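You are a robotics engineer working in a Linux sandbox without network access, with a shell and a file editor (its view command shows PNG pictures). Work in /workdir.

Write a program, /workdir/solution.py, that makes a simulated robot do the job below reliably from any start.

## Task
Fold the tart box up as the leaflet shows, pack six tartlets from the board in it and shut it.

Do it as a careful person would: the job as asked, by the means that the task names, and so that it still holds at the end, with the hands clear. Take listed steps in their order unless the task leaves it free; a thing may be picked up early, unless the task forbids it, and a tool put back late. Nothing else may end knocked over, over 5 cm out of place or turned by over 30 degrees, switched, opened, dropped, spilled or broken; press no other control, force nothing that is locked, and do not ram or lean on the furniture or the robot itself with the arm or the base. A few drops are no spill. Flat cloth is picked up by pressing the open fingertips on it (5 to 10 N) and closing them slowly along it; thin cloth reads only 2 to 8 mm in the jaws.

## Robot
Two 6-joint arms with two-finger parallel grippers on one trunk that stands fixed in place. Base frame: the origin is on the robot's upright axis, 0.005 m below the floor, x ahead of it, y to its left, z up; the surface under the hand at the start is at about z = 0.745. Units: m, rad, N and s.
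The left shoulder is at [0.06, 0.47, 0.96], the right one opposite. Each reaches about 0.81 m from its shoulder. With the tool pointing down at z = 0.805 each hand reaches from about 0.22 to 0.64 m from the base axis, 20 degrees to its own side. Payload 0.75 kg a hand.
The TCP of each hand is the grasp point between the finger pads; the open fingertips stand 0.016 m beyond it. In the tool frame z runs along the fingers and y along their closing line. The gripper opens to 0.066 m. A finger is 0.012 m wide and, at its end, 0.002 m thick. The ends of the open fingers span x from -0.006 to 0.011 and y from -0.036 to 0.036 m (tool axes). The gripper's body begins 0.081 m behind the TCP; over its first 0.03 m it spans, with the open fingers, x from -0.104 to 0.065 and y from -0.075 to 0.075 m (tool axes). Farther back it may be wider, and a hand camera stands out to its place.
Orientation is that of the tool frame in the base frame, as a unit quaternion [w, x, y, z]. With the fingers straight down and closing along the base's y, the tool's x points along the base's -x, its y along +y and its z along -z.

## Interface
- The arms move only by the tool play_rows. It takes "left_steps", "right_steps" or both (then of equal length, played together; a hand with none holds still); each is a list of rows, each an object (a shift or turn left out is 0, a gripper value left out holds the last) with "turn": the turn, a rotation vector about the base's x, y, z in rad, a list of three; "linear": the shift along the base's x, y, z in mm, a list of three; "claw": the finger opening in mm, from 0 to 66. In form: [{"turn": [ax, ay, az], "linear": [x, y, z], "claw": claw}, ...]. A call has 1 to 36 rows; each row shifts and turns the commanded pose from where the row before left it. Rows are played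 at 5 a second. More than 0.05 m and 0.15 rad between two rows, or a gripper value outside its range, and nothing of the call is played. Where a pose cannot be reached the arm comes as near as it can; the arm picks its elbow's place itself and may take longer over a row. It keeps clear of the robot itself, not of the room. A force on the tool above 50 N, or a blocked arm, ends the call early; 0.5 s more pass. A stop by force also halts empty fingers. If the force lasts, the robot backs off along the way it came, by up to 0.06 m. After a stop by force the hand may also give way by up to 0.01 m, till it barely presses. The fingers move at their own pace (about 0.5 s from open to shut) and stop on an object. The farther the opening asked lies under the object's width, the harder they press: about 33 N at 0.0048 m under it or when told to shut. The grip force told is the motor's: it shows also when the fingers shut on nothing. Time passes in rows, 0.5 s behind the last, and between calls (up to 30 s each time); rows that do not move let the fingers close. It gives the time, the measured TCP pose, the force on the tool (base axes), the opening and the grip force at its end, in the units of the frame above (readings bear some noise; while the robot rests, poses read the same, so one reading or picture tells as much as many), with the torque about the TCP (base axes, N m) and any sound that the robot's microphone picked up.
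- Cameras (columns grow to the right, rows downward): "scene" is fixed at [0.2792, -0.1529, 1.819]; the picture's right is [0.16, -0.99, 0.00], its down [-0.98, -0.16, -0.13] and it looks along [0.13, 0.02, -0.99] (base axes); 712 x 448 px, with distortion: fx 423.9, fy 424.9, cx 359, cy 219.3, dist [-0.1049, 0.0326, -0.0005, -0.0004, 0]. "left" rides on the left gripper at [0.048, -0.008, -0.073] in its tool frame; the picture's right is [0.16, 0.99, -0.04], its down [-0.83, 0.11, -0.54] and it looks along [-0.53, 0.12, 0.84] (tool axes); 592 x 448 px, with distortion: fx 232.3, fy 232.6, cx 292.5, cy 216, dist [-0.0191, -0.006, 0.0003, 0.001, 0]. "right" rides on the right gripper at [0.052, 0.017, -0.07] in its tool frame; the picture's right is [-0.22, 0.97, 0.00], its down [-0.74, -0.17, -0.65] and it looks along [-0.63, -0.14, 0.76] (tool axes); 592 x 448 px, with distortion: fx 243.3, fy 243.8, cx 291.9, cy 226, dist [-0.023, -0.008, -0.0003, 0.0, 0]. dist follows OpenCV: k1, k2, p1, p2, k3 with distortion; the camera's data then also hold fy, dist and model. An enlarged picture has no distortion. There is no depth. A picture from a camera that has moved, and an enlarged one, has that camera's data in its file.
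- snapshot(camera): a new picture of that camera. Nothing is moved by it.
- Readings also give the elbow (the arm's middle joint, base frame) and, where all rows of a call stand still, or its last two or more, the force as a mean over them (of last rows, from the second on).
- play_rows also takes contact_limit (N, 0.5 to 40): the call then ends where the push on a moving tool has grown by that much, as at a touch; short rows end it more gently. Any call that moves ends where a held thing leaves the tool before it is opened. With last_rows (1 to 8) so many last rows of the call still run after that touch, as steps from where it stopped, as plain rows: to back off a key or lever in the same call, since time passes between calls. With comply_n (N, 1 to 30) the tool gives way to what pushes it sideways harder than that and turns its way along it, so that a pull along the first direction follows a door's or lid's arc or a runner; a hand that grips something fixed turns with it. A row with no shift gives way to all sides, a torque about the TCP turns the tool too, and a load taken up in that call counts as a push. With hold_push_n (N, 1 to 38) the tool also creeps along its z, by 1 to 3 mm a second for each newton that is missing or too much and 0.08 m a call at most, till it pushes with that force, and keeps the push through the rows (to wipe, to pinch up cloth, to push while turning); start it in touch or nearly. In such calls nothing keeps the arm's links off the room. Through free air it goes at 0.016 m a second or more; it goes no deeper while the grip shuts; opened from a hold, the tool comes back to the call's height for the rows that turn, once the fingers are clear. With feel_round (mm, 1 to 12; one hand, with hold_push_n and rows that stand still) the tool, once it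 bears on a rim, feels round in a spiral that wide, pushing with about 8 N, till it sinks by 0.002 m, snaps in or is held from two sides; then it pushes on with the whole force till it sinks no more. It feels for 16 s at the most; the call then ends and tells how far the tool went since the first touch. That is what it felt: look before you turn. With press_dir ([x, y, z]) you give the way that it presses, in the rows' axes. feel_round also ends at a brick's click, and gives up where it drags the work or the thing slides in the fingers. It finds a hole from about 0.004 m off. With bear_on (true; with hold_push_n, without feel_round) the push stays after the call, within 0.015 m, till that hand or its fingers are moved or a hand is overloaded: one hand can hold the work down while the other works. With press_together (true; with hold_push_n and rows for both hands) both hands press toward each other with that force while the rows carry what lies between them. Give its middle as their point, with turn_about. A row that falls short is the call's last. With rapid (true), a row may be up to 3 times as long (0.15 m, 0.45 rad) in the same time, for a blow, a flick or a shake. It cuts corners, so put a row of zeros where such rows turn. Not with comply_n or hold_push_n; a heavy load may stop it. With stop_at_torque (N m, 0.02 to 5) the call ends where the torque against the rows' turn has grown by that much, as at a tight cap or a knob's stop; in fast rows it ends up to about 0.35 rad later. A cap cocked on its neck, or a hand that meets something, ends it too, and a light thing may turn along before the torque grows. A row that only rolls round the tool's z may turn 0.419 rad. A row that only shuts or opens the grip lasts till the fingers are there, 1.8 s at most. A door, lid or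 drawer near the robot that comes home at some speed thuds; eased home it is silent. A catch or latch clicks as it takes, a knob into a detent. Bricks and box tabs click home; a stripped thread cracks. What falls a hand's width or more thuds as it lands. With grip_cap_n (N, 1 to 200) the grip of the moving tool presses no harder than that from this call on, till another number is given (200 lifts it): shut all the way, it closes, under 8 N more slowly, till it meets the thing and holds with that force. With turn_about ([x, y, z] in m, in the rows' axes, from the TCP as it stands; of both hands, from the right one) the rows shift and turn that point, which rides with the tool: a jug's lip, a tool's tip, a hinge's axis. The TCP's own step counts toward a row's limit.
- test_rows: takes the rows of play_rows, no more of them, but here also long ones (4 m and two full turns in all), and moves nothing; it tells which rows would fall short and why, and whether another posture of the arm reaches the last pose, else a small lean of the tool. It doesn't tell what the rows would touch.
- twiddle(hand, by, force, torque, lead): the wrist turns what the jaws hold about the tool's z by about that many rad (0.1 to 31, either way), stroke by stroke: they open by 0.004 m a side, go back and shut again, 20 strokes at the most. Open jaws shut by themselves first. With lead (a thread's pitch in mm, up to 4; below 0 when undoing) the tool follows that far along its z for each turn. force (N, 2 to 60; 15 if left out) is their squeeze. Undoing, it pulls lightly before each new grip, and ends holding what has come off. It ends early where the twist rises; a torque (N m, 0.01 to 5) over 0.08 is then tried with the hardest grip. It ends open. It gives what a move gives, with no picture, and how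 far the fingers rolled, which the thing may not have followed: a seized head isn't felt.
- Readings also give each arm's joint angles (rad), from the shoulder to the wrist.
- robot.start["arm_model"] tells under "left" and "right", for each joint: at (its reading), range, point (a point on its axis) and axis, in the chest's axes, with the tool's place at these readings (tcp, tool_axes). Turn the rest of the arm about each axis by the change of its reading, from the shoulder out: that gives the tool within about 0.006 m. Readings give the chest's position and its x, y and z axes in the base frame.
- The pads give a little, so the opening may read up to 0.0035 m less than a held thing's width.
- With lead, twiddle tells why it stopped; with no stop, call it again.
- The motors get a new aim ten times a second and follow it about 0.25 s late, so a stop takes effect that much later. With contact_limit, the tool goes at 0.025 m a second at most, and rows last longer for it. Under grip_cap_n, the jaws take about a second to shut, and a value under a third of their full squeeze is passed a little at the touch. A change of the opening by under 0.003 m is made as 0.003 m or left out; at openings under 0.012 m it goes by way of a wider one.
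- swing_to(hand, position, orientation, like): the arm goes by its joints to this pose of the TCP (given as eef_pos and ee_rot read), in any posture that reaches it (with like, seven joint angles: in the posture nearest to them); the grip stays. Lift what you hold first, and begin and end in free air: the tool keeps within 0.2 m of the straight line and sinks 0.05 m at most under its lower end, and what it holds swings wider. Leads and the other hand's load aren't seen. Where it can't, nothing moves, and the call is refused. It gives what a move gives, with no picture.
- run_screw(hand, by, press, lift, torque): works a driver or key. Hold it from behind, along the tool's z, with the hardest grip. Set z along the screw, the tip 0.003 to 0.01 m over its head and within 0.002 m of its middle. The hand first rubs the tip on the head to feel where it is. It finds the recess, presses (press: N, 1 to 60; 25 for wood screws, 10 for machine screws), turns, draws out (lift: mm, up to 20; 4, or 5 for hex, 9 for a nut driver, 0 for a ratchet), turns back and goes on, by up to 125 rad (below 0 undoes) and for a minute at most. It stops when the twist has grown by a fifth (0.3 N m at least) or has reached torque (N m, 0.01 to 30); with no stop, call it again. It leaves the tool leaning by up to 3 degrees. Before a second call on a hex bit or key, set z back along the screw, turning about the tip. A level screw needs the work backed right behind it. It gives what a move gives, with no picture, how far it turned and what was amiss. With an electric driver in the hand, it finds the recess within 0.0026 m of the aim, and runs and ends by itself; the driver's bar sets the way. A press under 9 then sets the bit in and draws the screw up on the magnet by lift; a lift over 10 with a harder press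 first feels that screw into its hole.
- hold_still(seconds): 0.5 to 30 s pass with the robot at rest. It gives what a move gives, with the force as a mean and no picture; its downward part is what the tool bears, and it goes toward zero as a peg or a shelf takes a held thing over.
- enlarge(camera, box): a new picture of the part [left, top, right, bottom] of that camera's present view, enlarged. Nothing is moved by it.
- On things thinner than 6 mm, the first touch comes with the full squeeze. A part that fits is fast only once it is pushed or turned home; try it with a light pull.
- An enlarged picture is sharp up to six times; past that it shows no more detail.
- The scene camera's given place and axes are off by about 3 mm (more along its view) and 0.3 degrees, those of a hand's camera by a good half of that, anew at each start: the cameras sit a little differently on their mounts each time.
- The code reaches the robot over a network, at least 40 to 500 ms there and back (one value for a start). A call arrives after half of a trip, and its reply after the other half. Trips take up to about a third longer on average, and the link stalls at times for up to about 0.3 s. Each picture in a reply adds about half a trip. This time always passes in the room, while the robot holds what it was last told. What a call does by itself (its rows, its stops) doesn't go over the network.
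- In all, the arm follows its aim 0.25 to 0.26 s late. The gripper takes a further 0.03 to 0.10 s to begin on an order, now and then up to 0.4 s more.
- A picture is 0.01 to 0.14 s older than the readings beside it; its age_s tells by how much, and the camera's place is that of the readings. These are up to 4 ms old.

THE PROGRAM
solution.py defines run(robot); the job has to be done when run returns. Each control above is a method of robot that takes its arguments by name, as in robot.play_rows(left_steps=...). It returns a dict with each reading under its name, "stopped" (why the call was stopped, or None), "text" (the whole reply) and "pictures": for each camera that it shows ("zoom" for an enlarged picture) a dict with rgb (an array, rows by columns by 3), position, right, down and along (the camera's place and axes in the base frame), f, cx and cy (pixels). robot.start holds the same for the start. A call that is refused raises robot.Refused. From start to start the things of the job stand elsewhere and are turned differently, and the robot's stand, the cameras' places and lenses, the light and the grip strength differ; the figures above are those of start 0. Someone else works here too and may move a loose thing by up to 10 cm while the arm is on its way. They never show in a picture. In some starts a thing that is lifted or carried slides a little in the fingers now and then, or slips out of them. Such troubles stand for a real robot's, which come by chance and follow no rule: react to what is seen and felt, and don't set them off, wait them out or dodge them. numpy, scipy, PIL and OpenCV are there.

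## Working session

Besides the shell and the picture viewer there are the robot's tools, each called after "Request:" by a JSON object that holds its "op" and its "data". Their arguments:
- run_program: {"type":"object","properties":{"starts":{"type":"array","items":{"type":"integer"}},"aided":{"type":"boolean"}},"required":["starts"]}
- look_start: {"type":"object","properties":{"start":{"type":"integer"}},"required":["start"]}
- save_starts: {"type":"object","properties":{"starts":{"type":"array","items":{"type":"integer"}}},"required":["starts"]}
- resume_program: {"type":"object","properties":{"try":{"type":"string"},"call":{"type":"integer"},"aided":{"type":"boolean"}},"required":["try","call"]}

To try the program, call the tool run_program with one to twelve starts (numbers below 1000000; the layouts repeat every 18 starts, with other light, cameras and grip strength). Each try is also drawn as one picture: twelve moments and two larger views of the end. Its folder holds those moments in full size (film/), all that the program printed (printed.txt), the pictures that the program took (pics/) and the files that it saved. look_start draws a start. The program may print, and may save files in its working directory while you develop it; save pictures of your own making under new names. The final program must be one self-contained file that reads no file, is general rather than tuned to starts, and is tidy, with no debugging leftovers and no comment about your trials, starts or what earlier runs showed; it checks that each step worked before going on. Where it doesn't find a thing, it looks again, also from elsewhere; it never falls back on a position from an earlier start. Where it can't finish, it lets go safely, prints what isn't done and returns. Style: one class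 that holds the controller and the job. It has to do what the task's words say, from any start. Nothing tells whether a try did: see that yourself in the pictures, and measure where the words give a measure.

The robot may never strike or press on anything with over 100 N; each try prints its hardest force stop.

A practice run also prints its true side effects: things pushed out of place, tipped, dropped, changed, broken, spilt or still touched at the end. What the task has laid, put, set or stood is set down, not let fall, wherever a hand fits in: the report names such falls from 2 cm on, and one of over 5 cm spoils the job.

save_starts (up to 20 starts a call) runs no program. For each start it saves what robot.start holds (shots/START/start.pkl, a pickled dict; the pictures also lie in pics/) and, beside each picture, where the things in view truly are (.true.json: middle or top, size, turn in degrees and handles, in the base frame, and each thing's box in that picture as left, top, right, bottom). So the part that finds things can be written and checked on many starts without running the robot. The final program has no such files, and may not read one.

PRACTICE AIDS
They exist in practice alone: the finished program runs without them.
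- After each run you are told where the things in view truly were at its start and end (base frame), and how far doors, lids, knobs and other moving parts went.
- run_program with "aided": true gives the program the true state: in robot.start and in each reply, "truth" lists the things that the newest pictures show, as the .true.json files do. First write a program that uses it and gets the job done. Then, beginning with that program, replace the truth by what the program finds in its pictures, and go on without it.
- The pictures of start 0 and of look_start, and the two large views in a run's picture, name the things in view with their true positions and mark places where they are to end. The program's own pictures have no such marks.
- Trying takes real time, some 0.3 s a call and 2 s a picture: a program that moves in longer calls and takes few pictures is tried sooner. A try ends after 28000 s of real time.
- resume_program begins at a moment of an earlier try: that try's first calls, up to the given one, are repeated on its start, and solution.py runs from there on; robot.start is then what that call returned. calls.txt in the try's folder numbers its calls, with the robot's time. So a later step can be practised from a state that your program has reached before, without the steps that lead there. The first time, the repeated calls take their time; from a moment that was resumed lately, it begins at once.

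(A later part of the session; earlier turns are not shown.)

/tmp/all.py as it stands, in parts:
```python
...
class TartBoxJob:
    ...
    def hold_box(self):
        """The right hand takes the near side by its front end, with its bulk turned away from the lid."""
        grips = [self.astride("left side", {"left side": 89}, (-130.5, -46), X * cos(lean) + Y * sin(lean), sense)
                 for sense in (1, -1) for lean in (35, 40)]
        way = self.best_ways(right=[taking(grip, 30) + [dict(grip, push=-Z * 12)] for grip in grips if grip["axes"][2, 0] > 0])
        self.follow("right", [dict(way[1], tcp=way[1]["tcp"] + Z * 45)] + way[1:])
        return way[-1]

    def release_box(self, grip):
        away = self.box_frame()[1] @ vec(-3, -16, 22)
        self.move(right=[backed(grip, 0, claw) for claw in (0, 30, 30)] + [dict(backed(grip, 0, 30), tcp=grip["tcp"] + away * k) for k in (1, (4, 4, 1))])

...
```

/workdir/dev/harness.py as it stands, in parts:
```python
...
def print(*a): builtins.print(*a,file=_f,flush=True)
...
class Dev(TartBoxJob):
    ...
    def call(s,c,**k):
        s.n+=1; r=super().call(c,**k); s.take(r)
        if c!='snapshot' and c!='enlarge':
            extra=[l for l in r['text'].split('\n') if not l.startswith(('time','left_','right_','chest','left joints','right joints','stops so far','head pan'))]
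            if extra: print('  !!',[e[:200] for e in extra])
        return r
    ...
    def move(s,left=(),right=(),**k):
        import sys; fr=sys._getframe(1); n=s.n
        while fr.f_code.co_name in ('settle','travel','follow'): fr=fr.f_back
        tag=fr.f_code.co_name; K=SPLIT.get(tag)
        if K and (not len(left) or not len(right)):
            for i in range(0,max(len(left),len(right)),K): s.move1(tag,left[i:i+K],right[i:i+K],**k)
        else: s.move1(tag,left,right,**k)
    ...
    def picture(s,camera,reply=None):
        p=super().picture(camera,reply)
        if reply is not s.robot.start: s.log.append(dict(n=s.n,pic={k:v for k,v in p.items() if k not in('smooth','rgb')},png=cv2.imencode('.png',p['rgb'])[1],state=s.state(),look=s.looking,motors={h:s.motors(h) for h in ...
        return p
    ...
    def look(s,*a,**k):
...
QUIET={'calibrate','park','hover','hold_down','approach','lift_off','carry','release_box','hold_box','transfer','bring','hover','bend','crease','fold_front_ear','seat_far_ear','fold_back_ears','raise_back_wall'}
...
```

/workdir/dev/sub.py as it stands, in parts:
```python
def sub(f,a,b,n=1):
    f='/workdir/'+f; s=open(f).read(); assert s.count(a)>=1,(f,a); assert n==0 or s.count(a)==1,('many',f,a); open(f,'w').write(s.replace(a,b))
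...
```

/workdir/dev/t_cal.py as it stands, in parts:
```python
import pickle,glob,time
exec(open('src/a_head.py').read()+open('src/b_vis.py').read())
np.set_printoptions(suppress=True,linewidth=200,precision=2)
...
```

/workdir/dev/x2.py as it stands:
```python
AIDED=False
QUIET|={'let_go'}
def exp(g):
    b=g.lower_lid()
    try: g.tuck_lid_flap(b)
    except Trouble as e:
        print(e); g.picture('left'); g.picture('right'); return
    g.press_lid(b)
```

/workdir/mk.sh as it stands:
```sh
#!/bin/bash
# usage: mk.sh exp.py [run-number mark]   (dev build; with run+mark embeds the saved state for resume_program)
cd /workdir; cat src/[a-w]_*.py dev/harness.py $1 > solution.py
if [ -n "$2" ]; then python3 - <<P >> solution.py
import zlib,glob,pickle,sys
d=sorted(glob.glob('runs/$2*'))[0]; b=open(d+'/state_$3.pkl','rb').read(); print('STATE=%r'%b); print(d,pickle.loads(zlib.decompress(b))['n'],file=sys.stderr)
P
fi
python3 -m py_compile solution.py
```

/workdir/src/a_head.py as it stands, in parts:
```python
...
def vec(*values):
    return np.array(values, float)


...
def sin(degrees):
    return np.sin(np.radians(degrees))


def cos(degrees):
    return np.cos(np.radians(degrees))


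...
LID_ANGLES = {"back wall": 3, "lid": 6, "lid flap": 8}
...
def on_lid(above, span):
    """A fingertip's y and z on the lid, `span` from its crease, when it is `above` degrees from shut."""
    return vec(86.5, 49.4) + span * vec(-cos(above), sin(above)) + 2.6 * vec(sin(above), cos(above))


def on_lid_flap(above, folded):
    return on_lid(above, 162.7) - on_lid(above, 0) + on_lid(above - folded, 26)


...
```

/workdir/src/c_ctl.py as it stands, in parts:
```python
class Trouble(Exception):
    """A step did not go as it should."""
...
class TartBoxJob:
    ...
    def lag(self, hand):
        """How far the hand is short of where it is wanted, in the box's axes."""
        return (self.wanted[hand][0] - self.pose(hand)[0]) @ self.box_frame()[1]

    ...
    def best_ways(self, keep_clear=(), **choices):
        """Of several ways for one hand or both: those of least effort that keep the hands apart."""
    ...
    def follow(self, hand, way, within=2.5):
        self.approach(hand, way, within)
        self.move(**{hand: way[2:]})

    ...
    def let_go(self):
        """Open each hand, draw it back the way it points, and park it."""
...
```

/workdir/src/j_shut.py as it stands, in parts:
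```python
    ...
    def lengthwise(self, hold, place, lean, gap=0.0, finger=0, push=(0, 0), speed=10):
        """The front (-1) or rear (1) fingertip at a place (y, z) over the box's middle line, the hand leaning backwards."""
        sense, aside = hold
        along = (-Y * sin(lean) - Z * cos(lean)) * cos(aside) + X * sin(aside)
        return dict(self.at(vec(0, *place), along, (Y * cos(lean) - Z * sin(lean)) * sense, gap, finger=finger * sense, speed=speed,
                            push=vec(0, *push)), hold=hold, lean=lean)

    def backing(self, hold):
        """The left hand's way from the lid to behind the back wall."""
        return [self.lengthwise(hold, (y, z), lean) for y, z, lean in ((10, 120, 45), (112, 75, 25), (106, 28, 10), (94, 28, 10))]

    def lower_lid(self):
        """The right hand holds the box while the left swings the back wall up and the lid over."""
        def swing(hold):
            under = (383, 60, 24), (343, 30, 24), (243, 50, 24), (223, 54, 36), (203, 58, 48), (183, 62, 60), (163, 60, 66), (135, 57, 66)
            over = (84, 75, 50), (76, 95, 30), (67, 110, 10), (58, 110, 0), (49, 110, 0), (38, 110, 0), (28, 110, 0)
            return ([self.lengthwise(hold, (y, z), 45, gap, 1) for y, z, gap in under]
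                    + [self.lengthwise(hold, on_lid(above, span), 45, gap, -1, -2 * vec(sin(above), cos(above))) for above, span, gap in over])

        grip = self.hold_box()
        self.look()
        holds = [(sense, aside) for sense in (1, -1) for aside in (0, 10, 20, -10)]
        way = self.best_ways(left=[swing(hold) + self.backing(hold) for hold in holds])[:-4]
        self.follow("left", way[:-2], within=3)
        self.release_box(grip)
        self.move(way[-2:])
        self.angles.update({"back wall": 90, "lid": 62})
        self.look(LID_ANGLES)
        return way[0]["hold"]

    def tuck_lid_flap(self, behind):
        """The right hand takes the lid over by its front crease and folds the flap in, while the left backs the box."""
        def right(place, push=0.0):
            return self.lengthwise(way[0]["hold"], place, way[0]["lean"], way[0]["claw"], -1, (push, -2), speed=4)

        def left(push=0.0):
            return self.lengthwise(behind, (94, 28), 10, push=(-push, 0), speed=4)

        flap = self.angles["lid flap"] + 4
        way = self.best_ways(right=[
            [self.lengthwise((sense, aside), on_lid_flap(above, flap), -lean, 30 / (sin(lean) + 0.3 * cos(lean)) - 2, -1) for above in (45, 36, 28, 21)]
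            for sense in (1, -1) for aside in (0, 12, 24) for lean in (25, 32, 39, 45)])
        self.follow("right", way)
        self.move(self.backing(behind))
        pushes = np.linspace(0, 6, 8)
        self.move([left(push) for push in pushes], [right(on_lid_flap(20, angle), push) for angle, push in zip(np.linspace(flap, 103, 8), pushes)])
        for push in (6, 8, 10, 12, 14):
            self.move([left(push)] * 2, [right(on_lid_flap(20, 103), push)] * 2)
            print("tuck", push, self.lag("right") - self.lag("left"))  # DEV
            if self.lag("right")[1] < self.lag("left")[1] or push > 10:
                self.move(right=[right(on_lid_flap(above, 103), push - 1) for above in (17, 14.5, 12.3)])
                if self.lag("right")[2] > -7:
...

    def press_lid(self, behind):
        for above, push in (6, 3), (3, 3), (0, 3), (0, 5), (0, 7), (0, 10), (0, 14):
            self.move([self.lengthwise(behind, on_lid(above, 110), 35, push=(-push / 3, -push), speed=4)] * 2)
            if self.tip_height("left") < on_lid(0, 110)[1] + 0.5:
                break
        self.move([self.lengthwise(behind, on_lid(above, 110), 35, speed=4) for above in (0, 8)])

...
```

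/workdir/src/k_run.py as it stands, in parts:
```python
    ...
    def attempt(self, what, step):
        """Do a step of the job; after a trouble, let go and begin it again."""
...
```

Request:
{"op": "resume_program", "data": {"try": "111_start119", "call": 488, "aided": true}}

```text
start 119: the program ran to its end; ended at 1316 s after 36 calls; force stops 0; side effects: tart box lid is still touched; picture: runs/112_start119/film.png
truly, at the start (base frame, m): tart box middle [0.281, 0.369, 0.748], turned 6.0 degrees; tartlet middle [0.422, 0.06, 0.77], turned 175.0 degrees; tart box inside top [0.281, 0.371, 0.75], turned 6.0 degrees; tartlet middle [0.357, 0.06, 0.77], turned -124.0 degrees; tartlet middle [0.434, -0.024, 0.77], turned -164.0 degrees; tartlet middle [0.526, -0.032, 0.77], turned 154.0 degrees; tartlet middle [0.492, 0.055, 0.77], turned -32.0 degrees; tartlet middle [0.365, -0.023, 0.77], turned -73.0 degrees; box leaflet middle [0.6, 0.385, 0.88], turned -87.0 degrees; tart box right side middle [0.4, 0.381, 0.748], turned to 0.0 degrees (shut 90.0, open 0.0); tart box right back ear middle [0.389, 0.491, 0.748], turned to 0.0 degrees (shut 90.0, open 0.0); board middle [0.432, 0.008, 0.753], turned -88.0 degrees; tart box right front ear middle [0.411, 0.27, 0.748], turned to -0.0 degrees (shut 90.0, open 0.0); tart box back wall middle [0.27, 0.479, 0.748], turned to -0.0 degrees (shut 90.0, open 0.0); tart box front wall middle [0.292, 0.26, 0.748], turned to -0.0 degrees (shut 90.0, open 0.0); tart box right lid wing middle [0.368, 0.598, 0.748], turned to 0.0 degrees (shut 90.0, open 0.0)
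truly, at the end (base frame, m): tart box middle [0.396, 0.205, 0.748], turned 0.0 degrees; tartlet middle [0.398, 0.175, 0.761], turned 175.0 degrees; tart box inside top [0.396, 0.206, 0.75], turned 0.0 degrees; tartlet middle [0.454, 0.238, 0.761], turned -34.0 degrees; tartlet middle [0.345, 0.172, 0.761], turned -120.0 degrees; tartlet middle [0.339, 0.234, 0.761], turned 35.0 degrees; tart box lid middle [0.396, 0.212, 0.809], turned to 82.2 degrees (shut 90.0, open 0.0); tart box lid flap middle [0.396, 0.114, 0.814], turned to 33.4 degrees (shut 90.0, open 0.0); tart box wall top middle [0.396, 0.121, 0.796], turned to 88.6 degrees (shut 90.0, open 0.0); tart box inner wall middle [0.396, 0.125, 0.772], turned to 90.6 degrees (shut 90.0, open 0.0); tart box front wall middle [0.396, 0.118, 0.772], turned to 89.4 degrees (shut 90.0, open 0.0); tart box right lid wing middle [0.487, 0.206, 0.791], turned to 93.6 degrees (shut 90.0, open 0.0); tart box right front ear middle [0.464, 0.121, 0.772], turned to 89.6 degrees (shut 90.0, open 0.0); tart box left lid wing middle [0.305, 0.206, 0.791], turned to 93.6 degrees (shut 90.0, open 0.0); tart box right side middle [0.493, 0.205, 0.772], turned to 89.1 degrees (shut 90.0, open 0.0); tart box left front ear middle [0.328, 0.121, 0.772], turned to 89.6 degrees (shut 90.0, open 0.0)
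truly, parts that move: tart box right side turns from 90 (shut) to 0 (open) degrees: 0 at the start, 0 to 112.6 on the way, 89.1 at the end; tart box right back ear turns from 90 (shut) to 0 (open) degrees: 0 at the start, -1.1 to 91.4 on the way, 90 at the end; tart box right front ear turns from 90 (shut) to 0 (open) degrees: -0 at the start, -1.1 to 142.3 on the way, 89.6 at the end; tart box back wall turns from 90 (shut) to 0 (open) degrees: -0 at the start, -1.6 to 90.6 on the way, 90.5 at the end; tart box front wall turns from 90 (shut) to 0 (open) degrees: -0 at the start, -2.9 to 91.2 on the way, 89.4 at the end; tart box right lid wing turns from 90 (shut) to 0 (open) degrees: 0 at the start, -0.3 to 171.5 on the way, 93.6 at the end; tart box lid flap turns from 90 (shut) to 0 (open) degrees: 0 at the start, 0 to 106.9 on the way, 33.4 at the end; tart box lid turns from 90 (shut) to 0 (open) degrees: 0 at the start, -1.2 to 87.8 on the way, 82.2 at the end
```

```bash
cd /workdir && cut -c1-220 runs/112_start119/out.txt
```

```text
495 look (1 -0 0)  239/69 
498 lower_lid: L(1.1 16.7 132.4)(1.1 18.1 131.0) F(-4 4 2) g0.0/23 bw=91 lf=56 l=39
500 lower_lid: L(0.4 -9.4 101.2)(0.4 -8.0 99.8) F(-5 3 3) g0.0/23 l=61 iw=91
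501 look (0 -1 -1) bw~92 l~60 lf~60 184/82 
504 tuck_lid_flap: R(-0.3 -84.6 92.1)(-0.3 -62.1 114.6) F(1 2 3) g29.9/0 bw=89 lf=57 l=70
505 tuck_lid_flap: L(0.5 94.3 25.9) F(-5 4 2) g0.0/24 bw=90 lf=58
506 tuck_lid_flap: L(1.4 96.9 25.8) F(-2 11 2) g0.0/23 R(3.1 -76.7 77.3)(3.2 -53.3 100.2) F(-9 -21 6) g30.7/3 box=(1 2 0) bw=88 lf=76 l=79
507 tuck_lid_flap: L(1.5 97.1 25.8) F(-1 11 4) g0.0/23 R(3.3 -76.5 77.3)(3.4 -53.1 100.2) F(-8 -21 6) g30.7/3 
tuck 6 [-1.8  7.1  0. ]
508 tuck_lid_flap: L(1.7 97.6 26.1) F(-3 12 2) g0.0/23 R(3.6 -76.2 77.2)(3.7 -52.7 100.2) F(-9 -23 6) g30.9/4 lf=75 l=80
tuck 8 [-2.   7.2  0.4]
509 tuck_lid_flap: L(2.0 97.8 26.1) F(-1 14 2) g0.0/22 R(4.1 -75.7 77.5)(4.0 -52.0 100.8) F(-0 -14 5) g31.2/4 box=(2 3 0)
tuck 10 [-2.1  6.9 -0. ]
510 tuck_lid_flap: L(2.1 97.8 26.1) F(-3 15 2) g0.0/22 R(4.3 -75.7 77.5)(4.1 -52.0 100.7) F(-3 -19 5) g31.2/4 
tuck 12 [-2.1  6.9 -0. ]
511 tuck_lid_flap: R(4.8 -73.8 76.4)(4.6 -51.3 100.0) F(-1 -15 18) g30.6/3 box=(3 3 0) rbe=89 bw=86 lf=73 l=82 lbe=89
512 tuck_lid_flap: L(3.3 97.1 26.2) F(-2 16 -2) g0.0/22 R(5.5 -72.5 88.0)(5.1 -49.4 111.5) F(3 -12 2) g31.0/4 box=(3 4 0) rbe=90 bw=90 lf=66 l=76 lbe=90
tuck 14 [ -1.9   3.4 -10.3]
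513 tuck_lid_flap: R(4.6 -77.6 58.7)(4.4 -54.2 81.8) F(-1 -15 8) g30.9/3 lf=38
514 tuck_lid_flap: L(1.7 95.3 26.4) F(-3 3 1) g0.0/24 R(3.4 -79.5 58.4)(3.2 -57.1 81.0) F(8 10 -2) g29.8/0 box=(2 2 0) lf=37
515 look (2 -6 1) bw~83 l~79 lf~102 207/37 box=(0 8 -0)
516 tuck_lid_flap: L(0.3 -17.9 67.6) F(-5 2 2) g0.0/23 bw=89 l=86
517 tuck_lid_flap: R(-0.9 -125.8 101.6)(-1.0 -103.1 124.0) F(6 9 -3) g29.9/0 bw=87 lf=47 l=84
518 press_lid: L(-0.1 -22.7 60.5) F(-3 2 3) g0.0/23 bw=89
519 press_lid: L(-0.1 -23.7 56.6) F(-4 3 6) g0.0/23 bw=91 lf=40 l=86
520 press_lid: L(0.8 -25.0 54.2) F(-4 5 11) g0.0/23 box=(1 7 -0) lf=26 l=87
521 press_lid: L(0.8 -25.1 53.7) F(-4 5 11) g0.0/23 lf=23
522 press_lid: L(0.8 -25.4 53.2) F(-3 5 12) g0.0/23 lf=20
523 press_lid: L(0.9 -25.3 52.4) F(-2 5 13) g0.0/23 lf=13 l=88
524 press_lid: L(1.7 -24.0 68.9) F(1 -1 -3) g0.0/23 bw=88 lf=33 l=82
== mark end 524 t=1316
```

```bash
cd /workdir; for r in runs/11[01]_*; do echo $r $(sed -n '/mark packed/,$p' $r/out.txt | grep -m2 "look.*lf~" | sed 's/.*lf~[0-9]* [0-9/]* //' | grep -o "\(lf\| l\|bw\)=[0-9]*" | tr '\n' ' ') $(grep -c "^tuck" $r/out.txt); done
```

```text
runs/110_start101 bw=90 lf=54 l=60 bw=45 l=36 4
runs/110_start102 0
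runs/110_start119 bw=90 lf=58 l=61 bw=44 l=37 0
runs/110_start121 lf=62 l=61 bw=90 lf=95 l=83 4
runs/110_start127 lf=64 l=61 bw=90 lf=111 l=78 1
runs/110_start142 bw=42 l= 1
runs/110_start36 0
runs/110_start38 lf=61 l=63 bw=90 lf=112 l=77 1
runs/110_start43 bw=90 lf=65 l=59 lf=110 l=78 1
runs/110_start45 l=60 bw=90 lf=64 l=77 lf=111 1
runs/110_start47 lf=64 l=59 bw=90 lf=95 l=80 1
runs/110_start48 bw=90 lf=63 l=63 lf=106 l=77 1
runs/111_start102 bw=90 l=61 lf=54 l=79 lf=95 1
runs/111_start119 bw=91 lf=56 l=60 bw=49 l=49 10
runs/111_start142 bw=90 l=62 lf=61 lf=97 1
runs/111_start146 bw=90 l=60 lf=58 l=83 lf=95 3
runs/111_start152 lf=54 bw=90 l=79 lf=96 1
runs/111_start156 0
runs/111_start158 bw=90 l=61 lf=58 l=78 lf=101 1
runs/111_start177 bw=89 l=58 lf=52 bw=90 l=82 lf=95 5
runs/111_start36 0
runs/111_start52 lf=53 bw=91 l=80 lf=95 bw=90 3
runs/111_start53 bw=91 lf=51 l=62 bw=89 lf=94 l=82 1
runs/111_start58 lf=59 l=60 bw=90 lf=94 l=82 bw=89 1
```

```bash
cd /workdir
cat src/d_see.py | sed -n 1,238p
```

```text
    # ---- Seeing

    def picture(self, camera, reply=None):
        pictures = (reply or self.call("snapshot", camera=camera))["pictures"]
        picture = dict(pictures.get("zoom") or pictures[camera], camera=camera)
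        picture["smooth"] = cv2.GaussianBlur(picture["rgb"].astype(np.float32), (0, 0), 0.7)
        eye, axes = np.array(picture["position"]) * 1000, np.c_[picture["right"], picture["down"], picture["along"]]
        if camera in HANDS:
            tcp, tool = self.read_pose(camera)
            picture["motors"], eye, axes = self.motors(camera), (eye - tcp) @ tool, tool.T @ axes
        picture["mount"] = eye, axes
        return picture

    def close_up(self, places, margin):
        """An enlarged scene picture of some places and their surroundings."""
        whole = self.overview
        eye, axes = self.camera(whole)
        pixels = project(whole, (places - eye) @ axes)
        margin *= whole["f"] / (eye[2] - self.table)
        box = np.clip([pixels.min(0) - margin, pixels.max(0) + margin], 0, whole["rgb"].shape[1::-1])
        return self.picture("scene", self.call("enlarge", camera="scene", box=box.astype(int).ravel().tolist()))

    def camera(self, picture, errors=None):
        """The true place and axes of the camera that took a picture."""
        eye, axes = picture["mount"]
        if picture["camera"] not in HANDS:
            return eye, axes
        errors = self.errors[picture["camera"]] if errors is None else errors
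        tcp, tool = self.pose(picture["camera"], picture["motors"], errors)
        return tcp + tool @ (eye + errors[9:12]), tool @ turn(np.radians(errors[12:])) @ axes

    def shadow(self, points):
        """The places on the table that these points hide from the scene camera."""
        eye = self.camera(self.overview)[0]
        return eye + (points - eye) * (eye[2] - self.table) / np.maximum(eye[2] - points[:, 2:], 1)

    def box_frame(self, box=None):
        x, y, yaw = self.box if box is None else box
        return vec(x, y, self.table), about(Z, yaw)

    def box_outline(self):
        origin, axes = self.box_frame()
        return origin + place_points(panel_frames(self.angles), RIM_PANEL, RIM_POINT) @ axes.T

    def seen_from_box(self, camera, box=None):
        origin, axes = self.box_frame(box)
        return (camera[0] - origin) @ axes, axes.T @ camera[1]

    def top_view(self, picture, height=0.0, grid=GRID):
        """The picture laid onto a grid of places, at a height over the table."""
        eye, axes = self.camera(picture)
        points = (np.dstack([grid, np.full(grid.shape[:2], self.table + height)]) - eye) @ axes
        return sample(picture["smooth"], project(picture, points)) * (points[..., 2:] > 0.5 * np.linalg.norm(points, axis=2)[..., None])

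    def table_and_card(self, picture):
        """Which cells of GRID show bare table, and which show something white."""
        view = self.top_view(picture)
        green, light = greenness(view), view[..., 1]
        middle = (abs(GRID - (470, 200)) < (200, 500)).all(2) & (light > 60)
        table_green = np.percentile(green[middle], 85)
        table_light = np.median(light[middle & (abs(green - table_green) < 0.04)])
        bright = middle & (light > table_light) & (green < table_green - 0.08) & (green > table_green - 0.4)
        card_green = np.median(green[bright]) if bright.any() else table_green - 0.25
        share = (green - card_green) / (table_green - card_green)
        return (share > 0.55) & (light > 0.45 * table_light), (abs(share) < 0.45) & (light > 0.75 * table_light)

    def search_box(self, picture, within, turned):
        """The place and yaw, so near the present ones, at which the box's plan best covers something white with table around it."""
        table, card = (mask.astype(np.float32) for mask in self.table_and_card(picture))
        frames, best = panel_frames(self.angles), (-np.inf, None)
        for yaw in self.box[2] + np.arange(-turned, turned, 3):
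            shape = np.zeros((191, 191), np.float32)
            for name, (axes, shift) in frames.items():
                corners = (panel_edges(PANELS[name][3])[0] @ axes.T + shift) @ about(Z, yaw).T
                cv2.fillConvexPoly(shape, np.round(corners[:, 1::-1] / CELL + 95).astype(np.int32), 1)
            border = cv2.dilate(shape, np.ones((9, 9))) - shape
            score = sum(cv2.filter2D(image, -1, kernel, borderType=cv2.BORDER_CONSTANT)
                        for image, kernel in ((0.3 * card - 2 * table, shape), (table - 3 * card, border)))
            score[np.linalg.norm(GRID - self.box[:2], axis=2) > within] = -np.inf
            if score.max() > best[0]:
                best = score.max(), vec(*GRID[np.unravel_index(score.argmax(), score.shape)], yaw)
        return best[1]

    def find_blank(self):
        """Find the flat blank; its known size also gives the table's height."""
        def model(x, picture):
            eye, axes = self.seen_from_box(self.camera(picture), x[:3])
            return eye - Z * x[3], axes, {}

        table = self.table
        for view in self.searching_views():
            self.box = np.zeros(3)
            self.box = self.search_box(view, np.inf, 180)
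            for enlarged in (False, True):
                picture = self.close_up(self.box_outline(), 25) if enlarged else self.picture("scene")
                x, good, bad = fit_outline([picture], model, np.r_[self.box, 0], vec(15, 15, 4, 8), (8, 5, 3, 2))
                self.box, self.table = x[:3], self.table + x[3]
            print("blank", self.box, round(self.table, 1), good, bad)  # DEV
            if good > 2 * bad + 50:
                return
            self.table = table
        raise Trouble("the flat box is not to be seen")

    def calibration_views(self, hand, count):
        """Poses from which the hand's camera sees the blank, picked to tell the most about the arm's errors."""
        origin, box_axes = self.box_frame()
        marks = origin + RIM_POINT[(abs(RIM_POINT[:, :2] - (0, 75)) > (120, 255)).any(1)][::5] @ box_axes.T
        picture, random, options = self.picture(hand, self.robot.start), np.random.default_rng(0), []
        for _ in range(6000):
            at = vec(random.uniform(*LANE), origin[1] + random.uniform(-330, 330), self.table + random.uniform(100, 170))
            along = unit(origin + box_axes @ vec(random.uniform(-90, 90), random.uniform(-170, 300), 0) - at - Z * 90)
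            point = waypoint(at, tool_axes(along, about(Z, random.uniform(0, 360))[0]), 66, speed=0)
            if along[2] > -cos(42) or at[0] - 200 * along[0] > LANE[1] + 50 or not self.can_reach(hand, point, 0.3):
                continue
            picture["motors"] = self.joints(hand, point["tcp"], point["axes"])
            cameras = [self.camera(picture, errors) for errors in np.r_[np.zeros((1, 15)), np.diag(ARM_ERRORS) / 100]]
            pixels = np.array([project(picture, (marks - eye) @ axes) for eye, axes in cameras])
            shown = (abs(pixels[0] - (296, 105)) < (270, 85)).all(1) & (unit(marks - cameras[0][0]) @ cameras[0][1][:, 2] > 0.6)
            if shown.sum() >= 14:
                slope = (pixels[1:] - pixels[0])[:, shown].reshape(15, -1) * 100 / np.sqrt(shown.sum())
                options.append((slope @ slope.T, picture["motors"], point))
            if len(options) == 150:
                break
        known, chosen = np.eye(15), []
        for _ in range(min(count, len(options))):
            chosen.append(options.pop(int(np.argmax([np.linalg.slogdet(known + option[0])[1] for option in options]))))
            known += chosen[-1][0]
        q = self.motors(hand)
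        while chosen:
            _, q, point = chosen.pop(int(np.argmin([abs(option[1] - q).max() for option in chosen])))
            yield point

    def calibrate(self, hand, count):
        """Learn the arm's errors from pictures of the flat blank."""
        def model(errors, picture):
            return *self.seen_from_box(self.camera(picture, errors)), {}

        pictures = []
        for point in list(self.calibration_views(hand, count)):
            self.travel(hand, point)
            pictures.append(self.picture(hand))
        errors, good, bad = fit_outline(pictures, model, self.errors[hand], ARM_ERRORS, (40, 30, 20, 12, 6, 3, 3), np.zeros(15))
        self.errors[hand] = errors
        self.wanted[hand] = self.pose(hand)
        print(hand, errors.round(2), good, bad)  # DEV

    def at(self, place, along, closing, claw, box=None, push=(0, 0, 0), **more):
        """A waypoint given in the box's frame."""
        origin, axes = self.box_frame(box)
        return waypoint(origin + axes @ place, axes @ tool_axes(along, closing), claw, push=axes @ push, **more)

    def fit_box(self, pictures, loose):
        """The box's place and its loose creases' angles that fit the pictures, and how many outline points fit and don't."""
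        def model(x, picture):
            return *self.seen_from_box(self.camera(picture), x[:3]), {**self.angles, **dict(zip(loose, x[3:]))}

        start = np.r_[self.box, [self.angles[name] for name in loose]]
        return fit_outline(pictures, model, start, vec(8, 8, 2, *loose.values()), (30, 20, 12, 8, 4, 3))

    def view_from_above(self, place, height):
        """A picture of a place on the table from the nearer hand's camera."""
        hand = min(HANDS, key=lambda name: np.linalg.norm(SHOULDER[name][:2] - place))
        self.hover(hand, vec(*place, self.table), [about(Z, yaw)[0] for yaw in range(0, 360, 45)], height)
        picture = self.picture(hand)
        self.park(hand)
        return picture

    def searching_views(self):
        """Pictures of the whole table: from the scene camera, and then from a hand's if the hands are free."""
        yield self.picture("scene")
        yield self.picture("scene")
        if all(map(self.is_parked, HANDS)):
            yield self.view_from_above(vec(400, 200), 330)

    def look(self, loose=(), hands=()):
        """Correct the box's place, and the angles of the loose creases (name: how far each may be off).

        If no hand is on the box and it isn't where it was left, it is sought round about. Returns the pictures that were used.
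        """
        def fit(bonus=0):
            pictures = [self.close_up(self.box_outline(), 40)] + [self.picture(hand) for hand in hands]
            x, good, bad = self.fit_box(pictures, loose)
            return dict(score=2 * good - bad + bonus, good=good, bad=bad, x=x, pictures=pictures)

        loose, before = dict(loose), self.box
        best, views = fit(60), self.searching_views()
        while best["good"] < 0.8 * best["bad"] + 10 and not np.any(list(self.push.values())) and (view := next(views, None)):
            print("search", best["good"], best["bad"])  # DEV
            self.box = self.search_box(view, 220, 60)
            best, self.box = max(best, fit(), key=lambda found: found["score"]), before
        self.counts = best["good"], best["bad"]  # DEV
        if best["good"] < 0.3 * best["bad"] + 20:
            if all(map(self.is_parked, HANDS)):
                raise Trouble("the box is not to be seen")
        else:
            self.box = best["x"][:3]
            self.angles.update(zip(loose, best["x"][3:]))
        return best["pictures"]

    def edge_angle(self, picture, name, least_fit):
        """A flap's angle, from where its cut edge shows as a brown line. That of a flat flap doesn't show."""
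        parent, out = PANELS[name][:2]
        edge = (RIM_PANEL == list(PANELS).index(name)) & (RIM_OUT @ (PANELS[parent][1] if name.endswith("ear") else out) > 0.5)
        eye, axes = self.seen_from_box(self.camera(picture))
        width = int(4 * picture["f"] / eye[2]) * 2 + 1
        brown = cv2.GaussianBlur(np.log((picture["smooth"][..., 0] + 8) / (picture["smooth"][..., 2] + 8)), (0, 0), width / 10)
        lines = cv2.GaussianBlur(cv2.morphologyEx(brown, cv2.MORPH_TOPHAT, np.ones((width, width))), (0, 0), width / 8)
        angles = np.arange(-5.0, 126)
        points = np.array([place_points(panel_frames({**self.angles, name: angle}), RIM_PANEL[edge], RIM_POINT[edge]) for angle in angles])
        fit = sample(lines, project(picture, (points - eye) @ axes)).mean(1)
        print("edge", "".join(w[0] for w in name.split()), angles[fit.argmax()], round(fit.max(), 3))  # DEV
        return angles[fit.argmax()] if fit.max() > least_fit else 0.0

    def inspect(self, *flaps):
        """With the hands out of the way, see where the box is and how far these flaps stay folded."""
        self.park(*HANDS)
        picture = self.look(dict.fromkeys(flaps, 10))[0]
        for name in flaps:
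            if name.endswith(("side", "ear", "wing")):
                middle = self.box_outline()[RIM_PANEL == list(PANELS).index(name), :2].mean(0)
                self.angles[name] = self.edge_angle(picture, name, 0.05) or self.edge_angle(self.view_from_above(middle, 180), name, 0.013)

    def insist(self, step, enough, *flaps):
        """Do a step again and again till its flaps are seen to stay folded far enough."""
        self.vigour = dict.fromkeys(HANDS, 1.0)
        for _ in range(3):
            unfolded = [name for name in flaps if self.angles[name] < enough]
            if not unfolded:
                return
            try:
                step(*unfolded)
            except Trouble as trouble:
                print(f"Trouble folding the {unfolded[0]}: {trouble}")
                self.let_go()
            self.inspect(*flaps)
        if any(self.angles[name] < enough - 4 for name in flaps):
            raise Trouble(f"the {flaps[0]} won't stay folded")
```

```bash
cd /workdir && python3 - <<'E'
exec(open('dev/sub.py').read())
sub('src/a_head.py','''def on_lid_flap(above, folded):
    return on_lid(above, 162.7) - on_lid(above, 0) + on_lid(above - folded, 26)''','''def on_lid_flap(above, folded, span=29):
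    return on_lid(above, 162.7) - on_lid(above, 0) + on_lid(above - folded, span)''')
s=open('src/j_shut.py').read()
a=s.index('    def lower_lid'); b=s.index('    def press_lid')
new='''    def lower_lid(self):
        """The right hand holds the box while the left swings the back wall up and the lid over."""
        def pressing(hold, above, span=110, gap=0):
            return self.lengthwise(hold, on_lid(above, span), 45, gap, -1, -2 * vec(sin(above), cos(above)))

        def swing(hold):
            under = (383, 60, 24), (343, 30, 24), (243, 50, 24), (223, 54, 36), (203, 58, 48), (183, 62, 60), (163, 60, 66), (135, 57, 66)
            over = (84, 75, 50), (76, 95, 30), (67, 110, 10), (58, 110, 0), (49, 110, 0), (28, 110, 0)
            return [self.lengthwise(hold, (y, z), 45, gap, 1) for y, z, gap in under] + [pressing(hold, *step) for step in over]

        grip = self.hold_box()
        self.look()
        holds = [(sense, aside) for sense in (1, -1) for aside in (0, 10, 20, -10)]
        way = self.best_ways(left=[swing(hold) + self.backing(hold) for hold in holds])[:-5]
        hold = way[0]["hold"]
        self.follow("left", way, within=3)
        self.release_box(grip)
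        # A box that slides ahead under the finger leaves its back wall leaning; the finger then follows it.
        for above in (28, 22, 18):
            self.move([pressing(hold, above + 10), pressing(hold, above)])
            self.angles.update({"back wall": 90, "lid": 90 - above})
            self.look(LID_ANGLES)
            if self.angles["back wall"] > 86:
                break
        return hold

    def tuck_lid_flap(self, behind):
        """The right hand takes the lid over by its front crease and folds the flap in, while the left backs the box."""
        def right(place, push=0.0):
            return self.lengthwise(way[0]["hold"], place, way[0]["lean"], way[0]["claw"], -1, (push, -2), speed=4)

        def left(push=0.0):
            return self.lengthwise(behind, (94, 28), 10, push=(-push, 0), speed=4)

        def tucked(span):
            pushes, angles = np.linspace((0, flap), (6, 105), 8).T
            self.move([left(push) for push in pushes], [right(on_lid_flap(25, angle, span), push) for angle, push in zip(angles, pushes)])
            for push in (6, 9, 12, 15):
                self.move([left(push)] * 2, [right(on_lid_flap(25, 105, span), push)] * 2)
                short = self.lag("right")[1] - self.lag("left")[1]
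                print("tuck", push, self.lag("right") - self.lag("left"))  # DEV
                if short < 0.5:
                    break
            if short < 5:
                self.move(right=[right(on_lid_flap(above, 103, span), push - 1) for above in (21, 18, 15, 13)])
            return short < 5 and self.lag("right")[2] > -6

        flap = self.angles["lid flap"] + 4
        way = self.best_ways(right=[
            [self.lengthwise((sense, aside), on_lid_flap(above, flap), -lean, 33 / (sin(lean) + 0.3 * cos(lean)) - 2, -1) for above in (45, 37, 30, 25)]
            for sense in (1, -1) for aside in (0, 12, 24) for lean in (25, 32, 39, 45)])
        self.follow("right", way)
        self.move(self.backing(behind))
        for span in (29, 32, 27):
            if tucked(span):
                break
            self.move([left()], [right(on_lid_flap(above, angle)) for above, angle in ((25, 95), (27, flap), (30, flap - 8))])
        else:
            raise Trouble("the lid's flap won't go in behind the front wall")
        self.move([left(push) for push in (4, 2, 0)], [right((y, 57), push) for y, push in ((-76, 4), (-77, 2), (-78, 0))])
        self.angles.update({"lid": 79, "lid flap": 98})
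        self.picture("right")  # DEV
        self.look({**LID_ANGLES, "lid flap": 25})
        self.move([self.lengthwise(behind, place, lean) for place, lean in (((106, 30), 10), ((108, 72), 20), (on_lid(22, 105), 35), (on_lid(9, 105), 35))])
        self.move(right=[right((-86, 64)), dict(right((-125, 105)), speed=15)])
        self.picture("right")  # DEV

'''
open('src/j_shut.py','w').write(s[:a]+new+s[b:])
E
./mk.sh dev/x2.py 111_start119 packed
```

```text
runs/111_start119 488
```

Request:
{"op": "resume_program", "data": {"try": "111_start119", "call": 488, "aided": true}}

```text
start 119: the program ran to its end; ended at 1308 s after 32 calls; force stops 0; side effects: none; picture: runs/113_start119/film.png
truly, at the start (base frame, m): tart box middle [0.281, 0.369, 0.748], turned 6.0 degrees; tartlet middle [0.422, 0.06, 0.77], turned 175.0 degrees; tart box inside top [0.281, 0.371, 0.75], turned 6.0 degrees; tartlet middle [0.357, 0.06, 0.77], turned -124.0 degrees; tartlet middle [0.434, -0.024, 0.77], turned -164.0 degrees; tartlet middle [0.526, -0.032, 0.77], turned 154.0 degrees; tartlet middle [0.492, 0.055, 0.77], turned -32.0 degrees; tartlet middle [0.365, -0.023, 0.77], turned -73.0 degrees; box leaflet middle [0.6, 0.385, 0.88], turned -87.0 degrees; tart box right side middle [0.4, 0.381, 0.748], turned to 0.0 degrees (shut 90.0, open 0.0); tart box right back ear middle [0.389, 0.491, 0.748], turned to 0.0 degrees (shut 90.0, open 0.0); board middle [0.432, 0.008, 0.753], turned -88.0 degrees; tart box right front ear middle [0.411, 0.27, 0.748], turned to -0.0 degrees (shut 90.0, open 0.0); tart box back wall middle [0.27, 0.479, 0.748], turned to -0.0 degrees (shut 90.0, open 0.0); tart box front wall middle [0.292, 0.26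, 0.748], turned to -0.0 degrees (shut 90.0, open 0.0); tart box right lid wing middle [0.368, 0.598, 0.748], turned to 0.0 degrees (shut 90.0, open 0.0)
truly, at the end (base frame, m): tart box middle [0.394, 0.206, 0.748], turned 0.0 degrees; tartlet middle [0.344, 0.173, 0.761], turned -120.0 degrees; tart box lid middle [0.394, 0.213, 0.796], turned to 92.0 degrees (shut 90.0, open 0.0); tart box wall top middle [0.394, 0.122, 0.796], turned to 88.6 degrees (shut 90.0, open 0.0); tart box lid flap middle [0.394, 0.13, 0.778], turned to 87.5 degrees (shut 90.0, open 0.0); tart box front wall middle [0.394, 0.119, 0.772], turned to 89.4 degrees (shut 90.0, open 0.0); tart box right lid wing middle [0.485, 0.209, 0.778], turned to 93.6 degrees (shut 90.0, open 0.0); tart box right side middle [0.491, 0.206, 0.772], turned to 89.1 degrees (shut 90.0, open 0.0); tart box left lid wing middle [0.303, 0.21, 0.778], turned to 93.6 degrees (shut 90.0, open 0.0); tart box left front ear middle [0.326, 0.122, 0.772], turned to 89.6 degrees (shut 90.0, open 0.0); tart box left side middle [0.297, 0.206, 0.772], turned to 89.1 degrees (shut 90.0, open 0.0); tart box back wall middle [0.394, 0.293, 0.772], turned to 87.3 degrees (shut 90.0, open 0.0); tart box left back ear middle [0.324, 0.289, 0.772], turned to 89.4 degrees (shut 90.0, open 0.0); board middle [0.432, 0.008, 0.753], turned -88.0 degrees; box leaflet middle [0.615, 0.384, 0.88], turned -88.0 degrees
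truly, parts that move: tart box right side turns from 90 (shut) to 0 (open) degrees: 0 at the start, 0 to 89.1 on the way, 89.1 at the end; tart box right back ear turns from 90 (shut) to 0 (open) degrees: 0 at the start, 0 to 90.9 on the way, 90.9 at the end; tart box right front ear turns from 90 (shut) to 0 (open) degrees: -0 at the start, -0 to -0 on the way, -0 at the end; tart box back wall turns from 90 (shut) to 0 (open) degrees: -0 at the start, -0 to 90.6 on the way, 87.3 at the end; tart box front wall turns from 90 (shut) to 0 (open) degrees: -0 at the start, -0 to 89.4 on the way, 89.4 at the end; tart box right lid wing turns from 90 (shut) to 0 (open) degrees: 0 at the start, 0 to 93.7 on the way, 93.6 at the end; tart box lid flap turns from 90 (shut) to 0 (open) degrees: 49 at the start, 49 to 110 on the way, 87.5 at the end; tart box left lid wing turns from 90 (shut) to 0 (open) degrees: 93.8 at the start, 93.6 to 93.8 on the way, 93.6 at the end
```

```bash
cd /workdir && cut -c1-220 runs/113_start119/out.txt; ls runs/113_start119/pics | tail -5
```

```text
496 look (2 1 1)  229/78 
499 lower_lid: L(1.1 16.4 131.8)(1.1 17.8 130.4) F(-5 3 1) g0.0/23 bw=91 lf=56 l=40
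501 lower_lid: L(0.7 -9.7 102.0)(0.7 -8.3 100.6) F(-5 4 2) g0.0/22 bw=90 l=61
502 look (0 -2 -1) bw~92 l~59 lf~61 187/84 
506 tuck_lid_flap: R(0.0 -82.8 105.5)(-0.0 -57.7 131.0) F(7 10 -1) g33.8/0 l=65
507 tuck_lid_flap: L(1.7 94.7 25.8) F(-5 3 1) g0.0/22 
508 tucked: L(1.6 94.2 26.1) F(-3 7 -1) g0.0/22 R(1.2 -68.7 91.5)(1.2 -43.2 117.1) F(-8 -14 2) g34.2/2 lf=106 l=62
509 tucked: L(1.2 93.7 26.3) F(-4 6 0) g0.0/22 R(1.2 -68.6 91.4)(1.2 -43.1 117.0) F(-7 -14 3) g34.1/1 lf=107
tuck 6 [-0.1 -0.4 -3.1]
510 tucked: R(-0.3 -73.5 56.8)(-0.5 -47.7 82.8) F(2 -1 4) g34.6/2 lf=110 l=76
511 tuck_lid_flap: L(1.1 92.9 26.5) F(-2 3 -0) g0.0/22 R(-0.4 -77.8 53.8)(-0.4 -51.9 79.6) F(7 9 0) g34.6/3 lf=104 l=77
513 look (-1 -2 -0) bw~92 l~77 lf~98 236/38 
514 tuck_lid_flap: L(1.9 -17.4 69.3) F(-4 4 4) g0.0/22 box=(0 3 0) bw=86 lf=91 l=83
515 tuck_lid_flap: R(-3.0 -125.6 100.2)(-3.0 -99.9 125.3) F(4 6 -2) g33.9/0 
517 press_lid: L(1.9 -22.7 61.9) F(-5 4 3) g0.0/22 bw=88 l=86
518 press_lid: L(1.8 -23.4 56.1) F(-3 4 4) g0.0/22 lf=90 l=89
519 press_lid: L(1.5 -25.2 51.1) F(-1 1 4) g0.0/21 bw=87 lf=88 l=92
520 press_lid: L(0.3 -24.5 67.6) F(0 -1 -4) g0.0/22 
== mark end 520 t=1308
571_right.png
572_zoom.json
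572_zoom.png
575_right.json
575_right.png
```

```bash
cd /workdir && python3 -c "
import cv2,numpy as np
d='runs/113_start119/pics/'
cv2.imwrite('/tmp/m.png',np.hstack([cv2.imread(d+'571_right.png'),cv2.imread(d+'575_right.png')]))"
```

```text
(no output)
```

View /tmp/m.png

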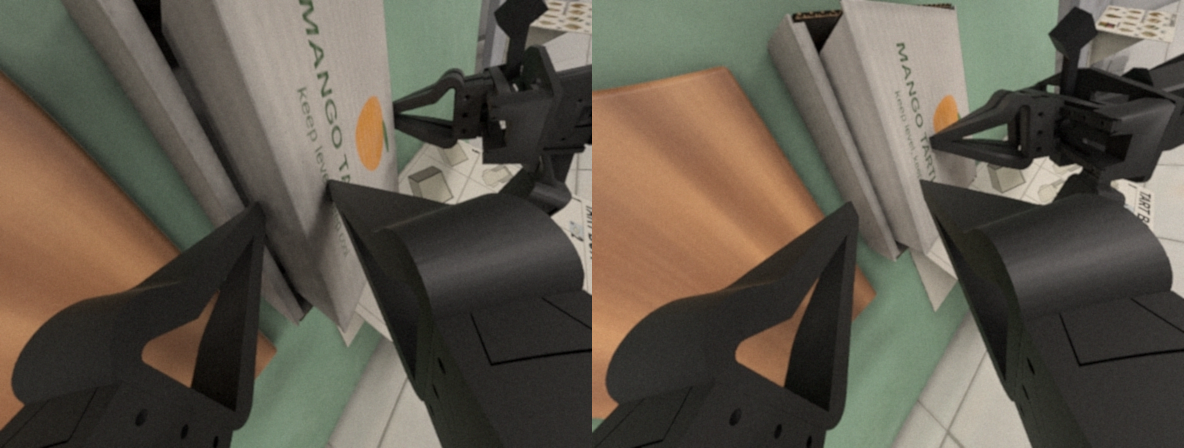

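```bash
cd /workdir && sed -i '/self.picture("right")  # DEV/d' src/j_shut.py && cat > dev/x2.py <<'E'
AIDED=False
QUIET|={'let_go','tuck_lid_flap'}
def exp(g):
    b=g.lower_lid()
    g.tuck_lid_flap(b)
    g.let_go(); g.call('hold_still',seconds=3)
    g.attempt('lid',g.shut_lid)
E
./mk.sh dev/x2.py 111_start119 packed
```

```text
runs/111_start119 488
```

Request:
{"op": "resume_program", "data": {"try": "111_start119", "call": 488, "aided": true}}

```text
start 119: the program ran to its end; ended at 1321 s after 31 calls; force stops 0; side effects: none; picture: runs/114_start119/film.png
truly, at the start (base frame, m): tart box middle [0.281, 0.369, 0.748], turned 6.0 degrees; tartlet middle [0.422, 0.06, 0.77], turned 175.0 degrees; tart box inside top [0.281, 0.371, 0.75], turned 6.0 degrees; tartlet middle [0.357, 0.06, 0.77], turned -124.0 degrees; tartlet middle [0.434, -0.024, 0.77], turned -164.0 degrees; tartlet middle [0.526, -0.032, 0.77], turned 154.0 degrees; tartlet middle [0.492, 0.055, 0.77], turned -32.0 degrees; tartlet middle [0.365, -0.023, 0.77], turned -73.0 degrees; box leaflet middle [0.6, 0.385, 0.88], turned -87.0 degrees; tart box right side middle [0.4, 0.381, 0.748], turned to 0.0 degrees (shut 90.0, open 0.0); tart box right back ear middle [0.389, 0.491, 0.748], turned to 0.0 degrees (shut 90.0, open 0.0); board middle [0.432, 0.008, 0.753], turned -88.0 degrees; tart box right front ear middle [0.411, 0.27, 0.748], turned to -0.0 degrees (shut 90.0, open 0.0); tart box back wall middle [0.27, 0.479, 0.748], turned to -0.0 degrees (shut 90.0, open 0.0); tart box front wall middle [0.292, 0.26, 0.748], turned to -0.0 degrees (shut 90.0, open 0.0); tart box right lid wing middle [0.368, 0.598, 0.748], turned to 0.0 degrees (shut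 90.0, open 0.0)
truly, at the end (base frame, m): tart box middle [0.393, 0.206, 0.748], turned -1.0 degrees; tartlet middle [0.343, 0.173, 0.761], turned -121.0 degrees
truly, parts that move: tart box right side turns from 90 (shut) to 0 (open) degrees: 0 at the start, 0 to 89.1 on the way, 89.1 at the end; tart box right back ear turns from 90 (shut) to 0 (open) degrees: 0 at the start, 0 to 90.9 on the way, 90.9 at the end; tart box right front ear turns from 90 (shut) to 0 (open) degrees: -0 at the start, -0 to -0 on the way, -0 at the end; tart box back wall turns from 90 (shut) to 0 (open) degrees: -0 at the start, -0 to 90.6 on the way, 86.8 at the end; tart box front wall turns from 90 (shut) to 0 (open) degrees: -0 at the start, -0 to 89.4 on the way, 89.4 at the end; tart box right lid wing turns from 90 (shut) to 0 (open) degrees: 0 at the start, 0 to 93.7 on the way, 93.4 at the end; tart box lid flap turns from 90 (shut) to 0 (open) degrees: 49 at the start, 49 to 110.2 on the way, 90.4 at the end; tart box left lid wing turns from 90 (shut) to 0 (open) degrees: 93.8 at the start, 93.4 to 93.8 on the way, 93.4 at the end
```

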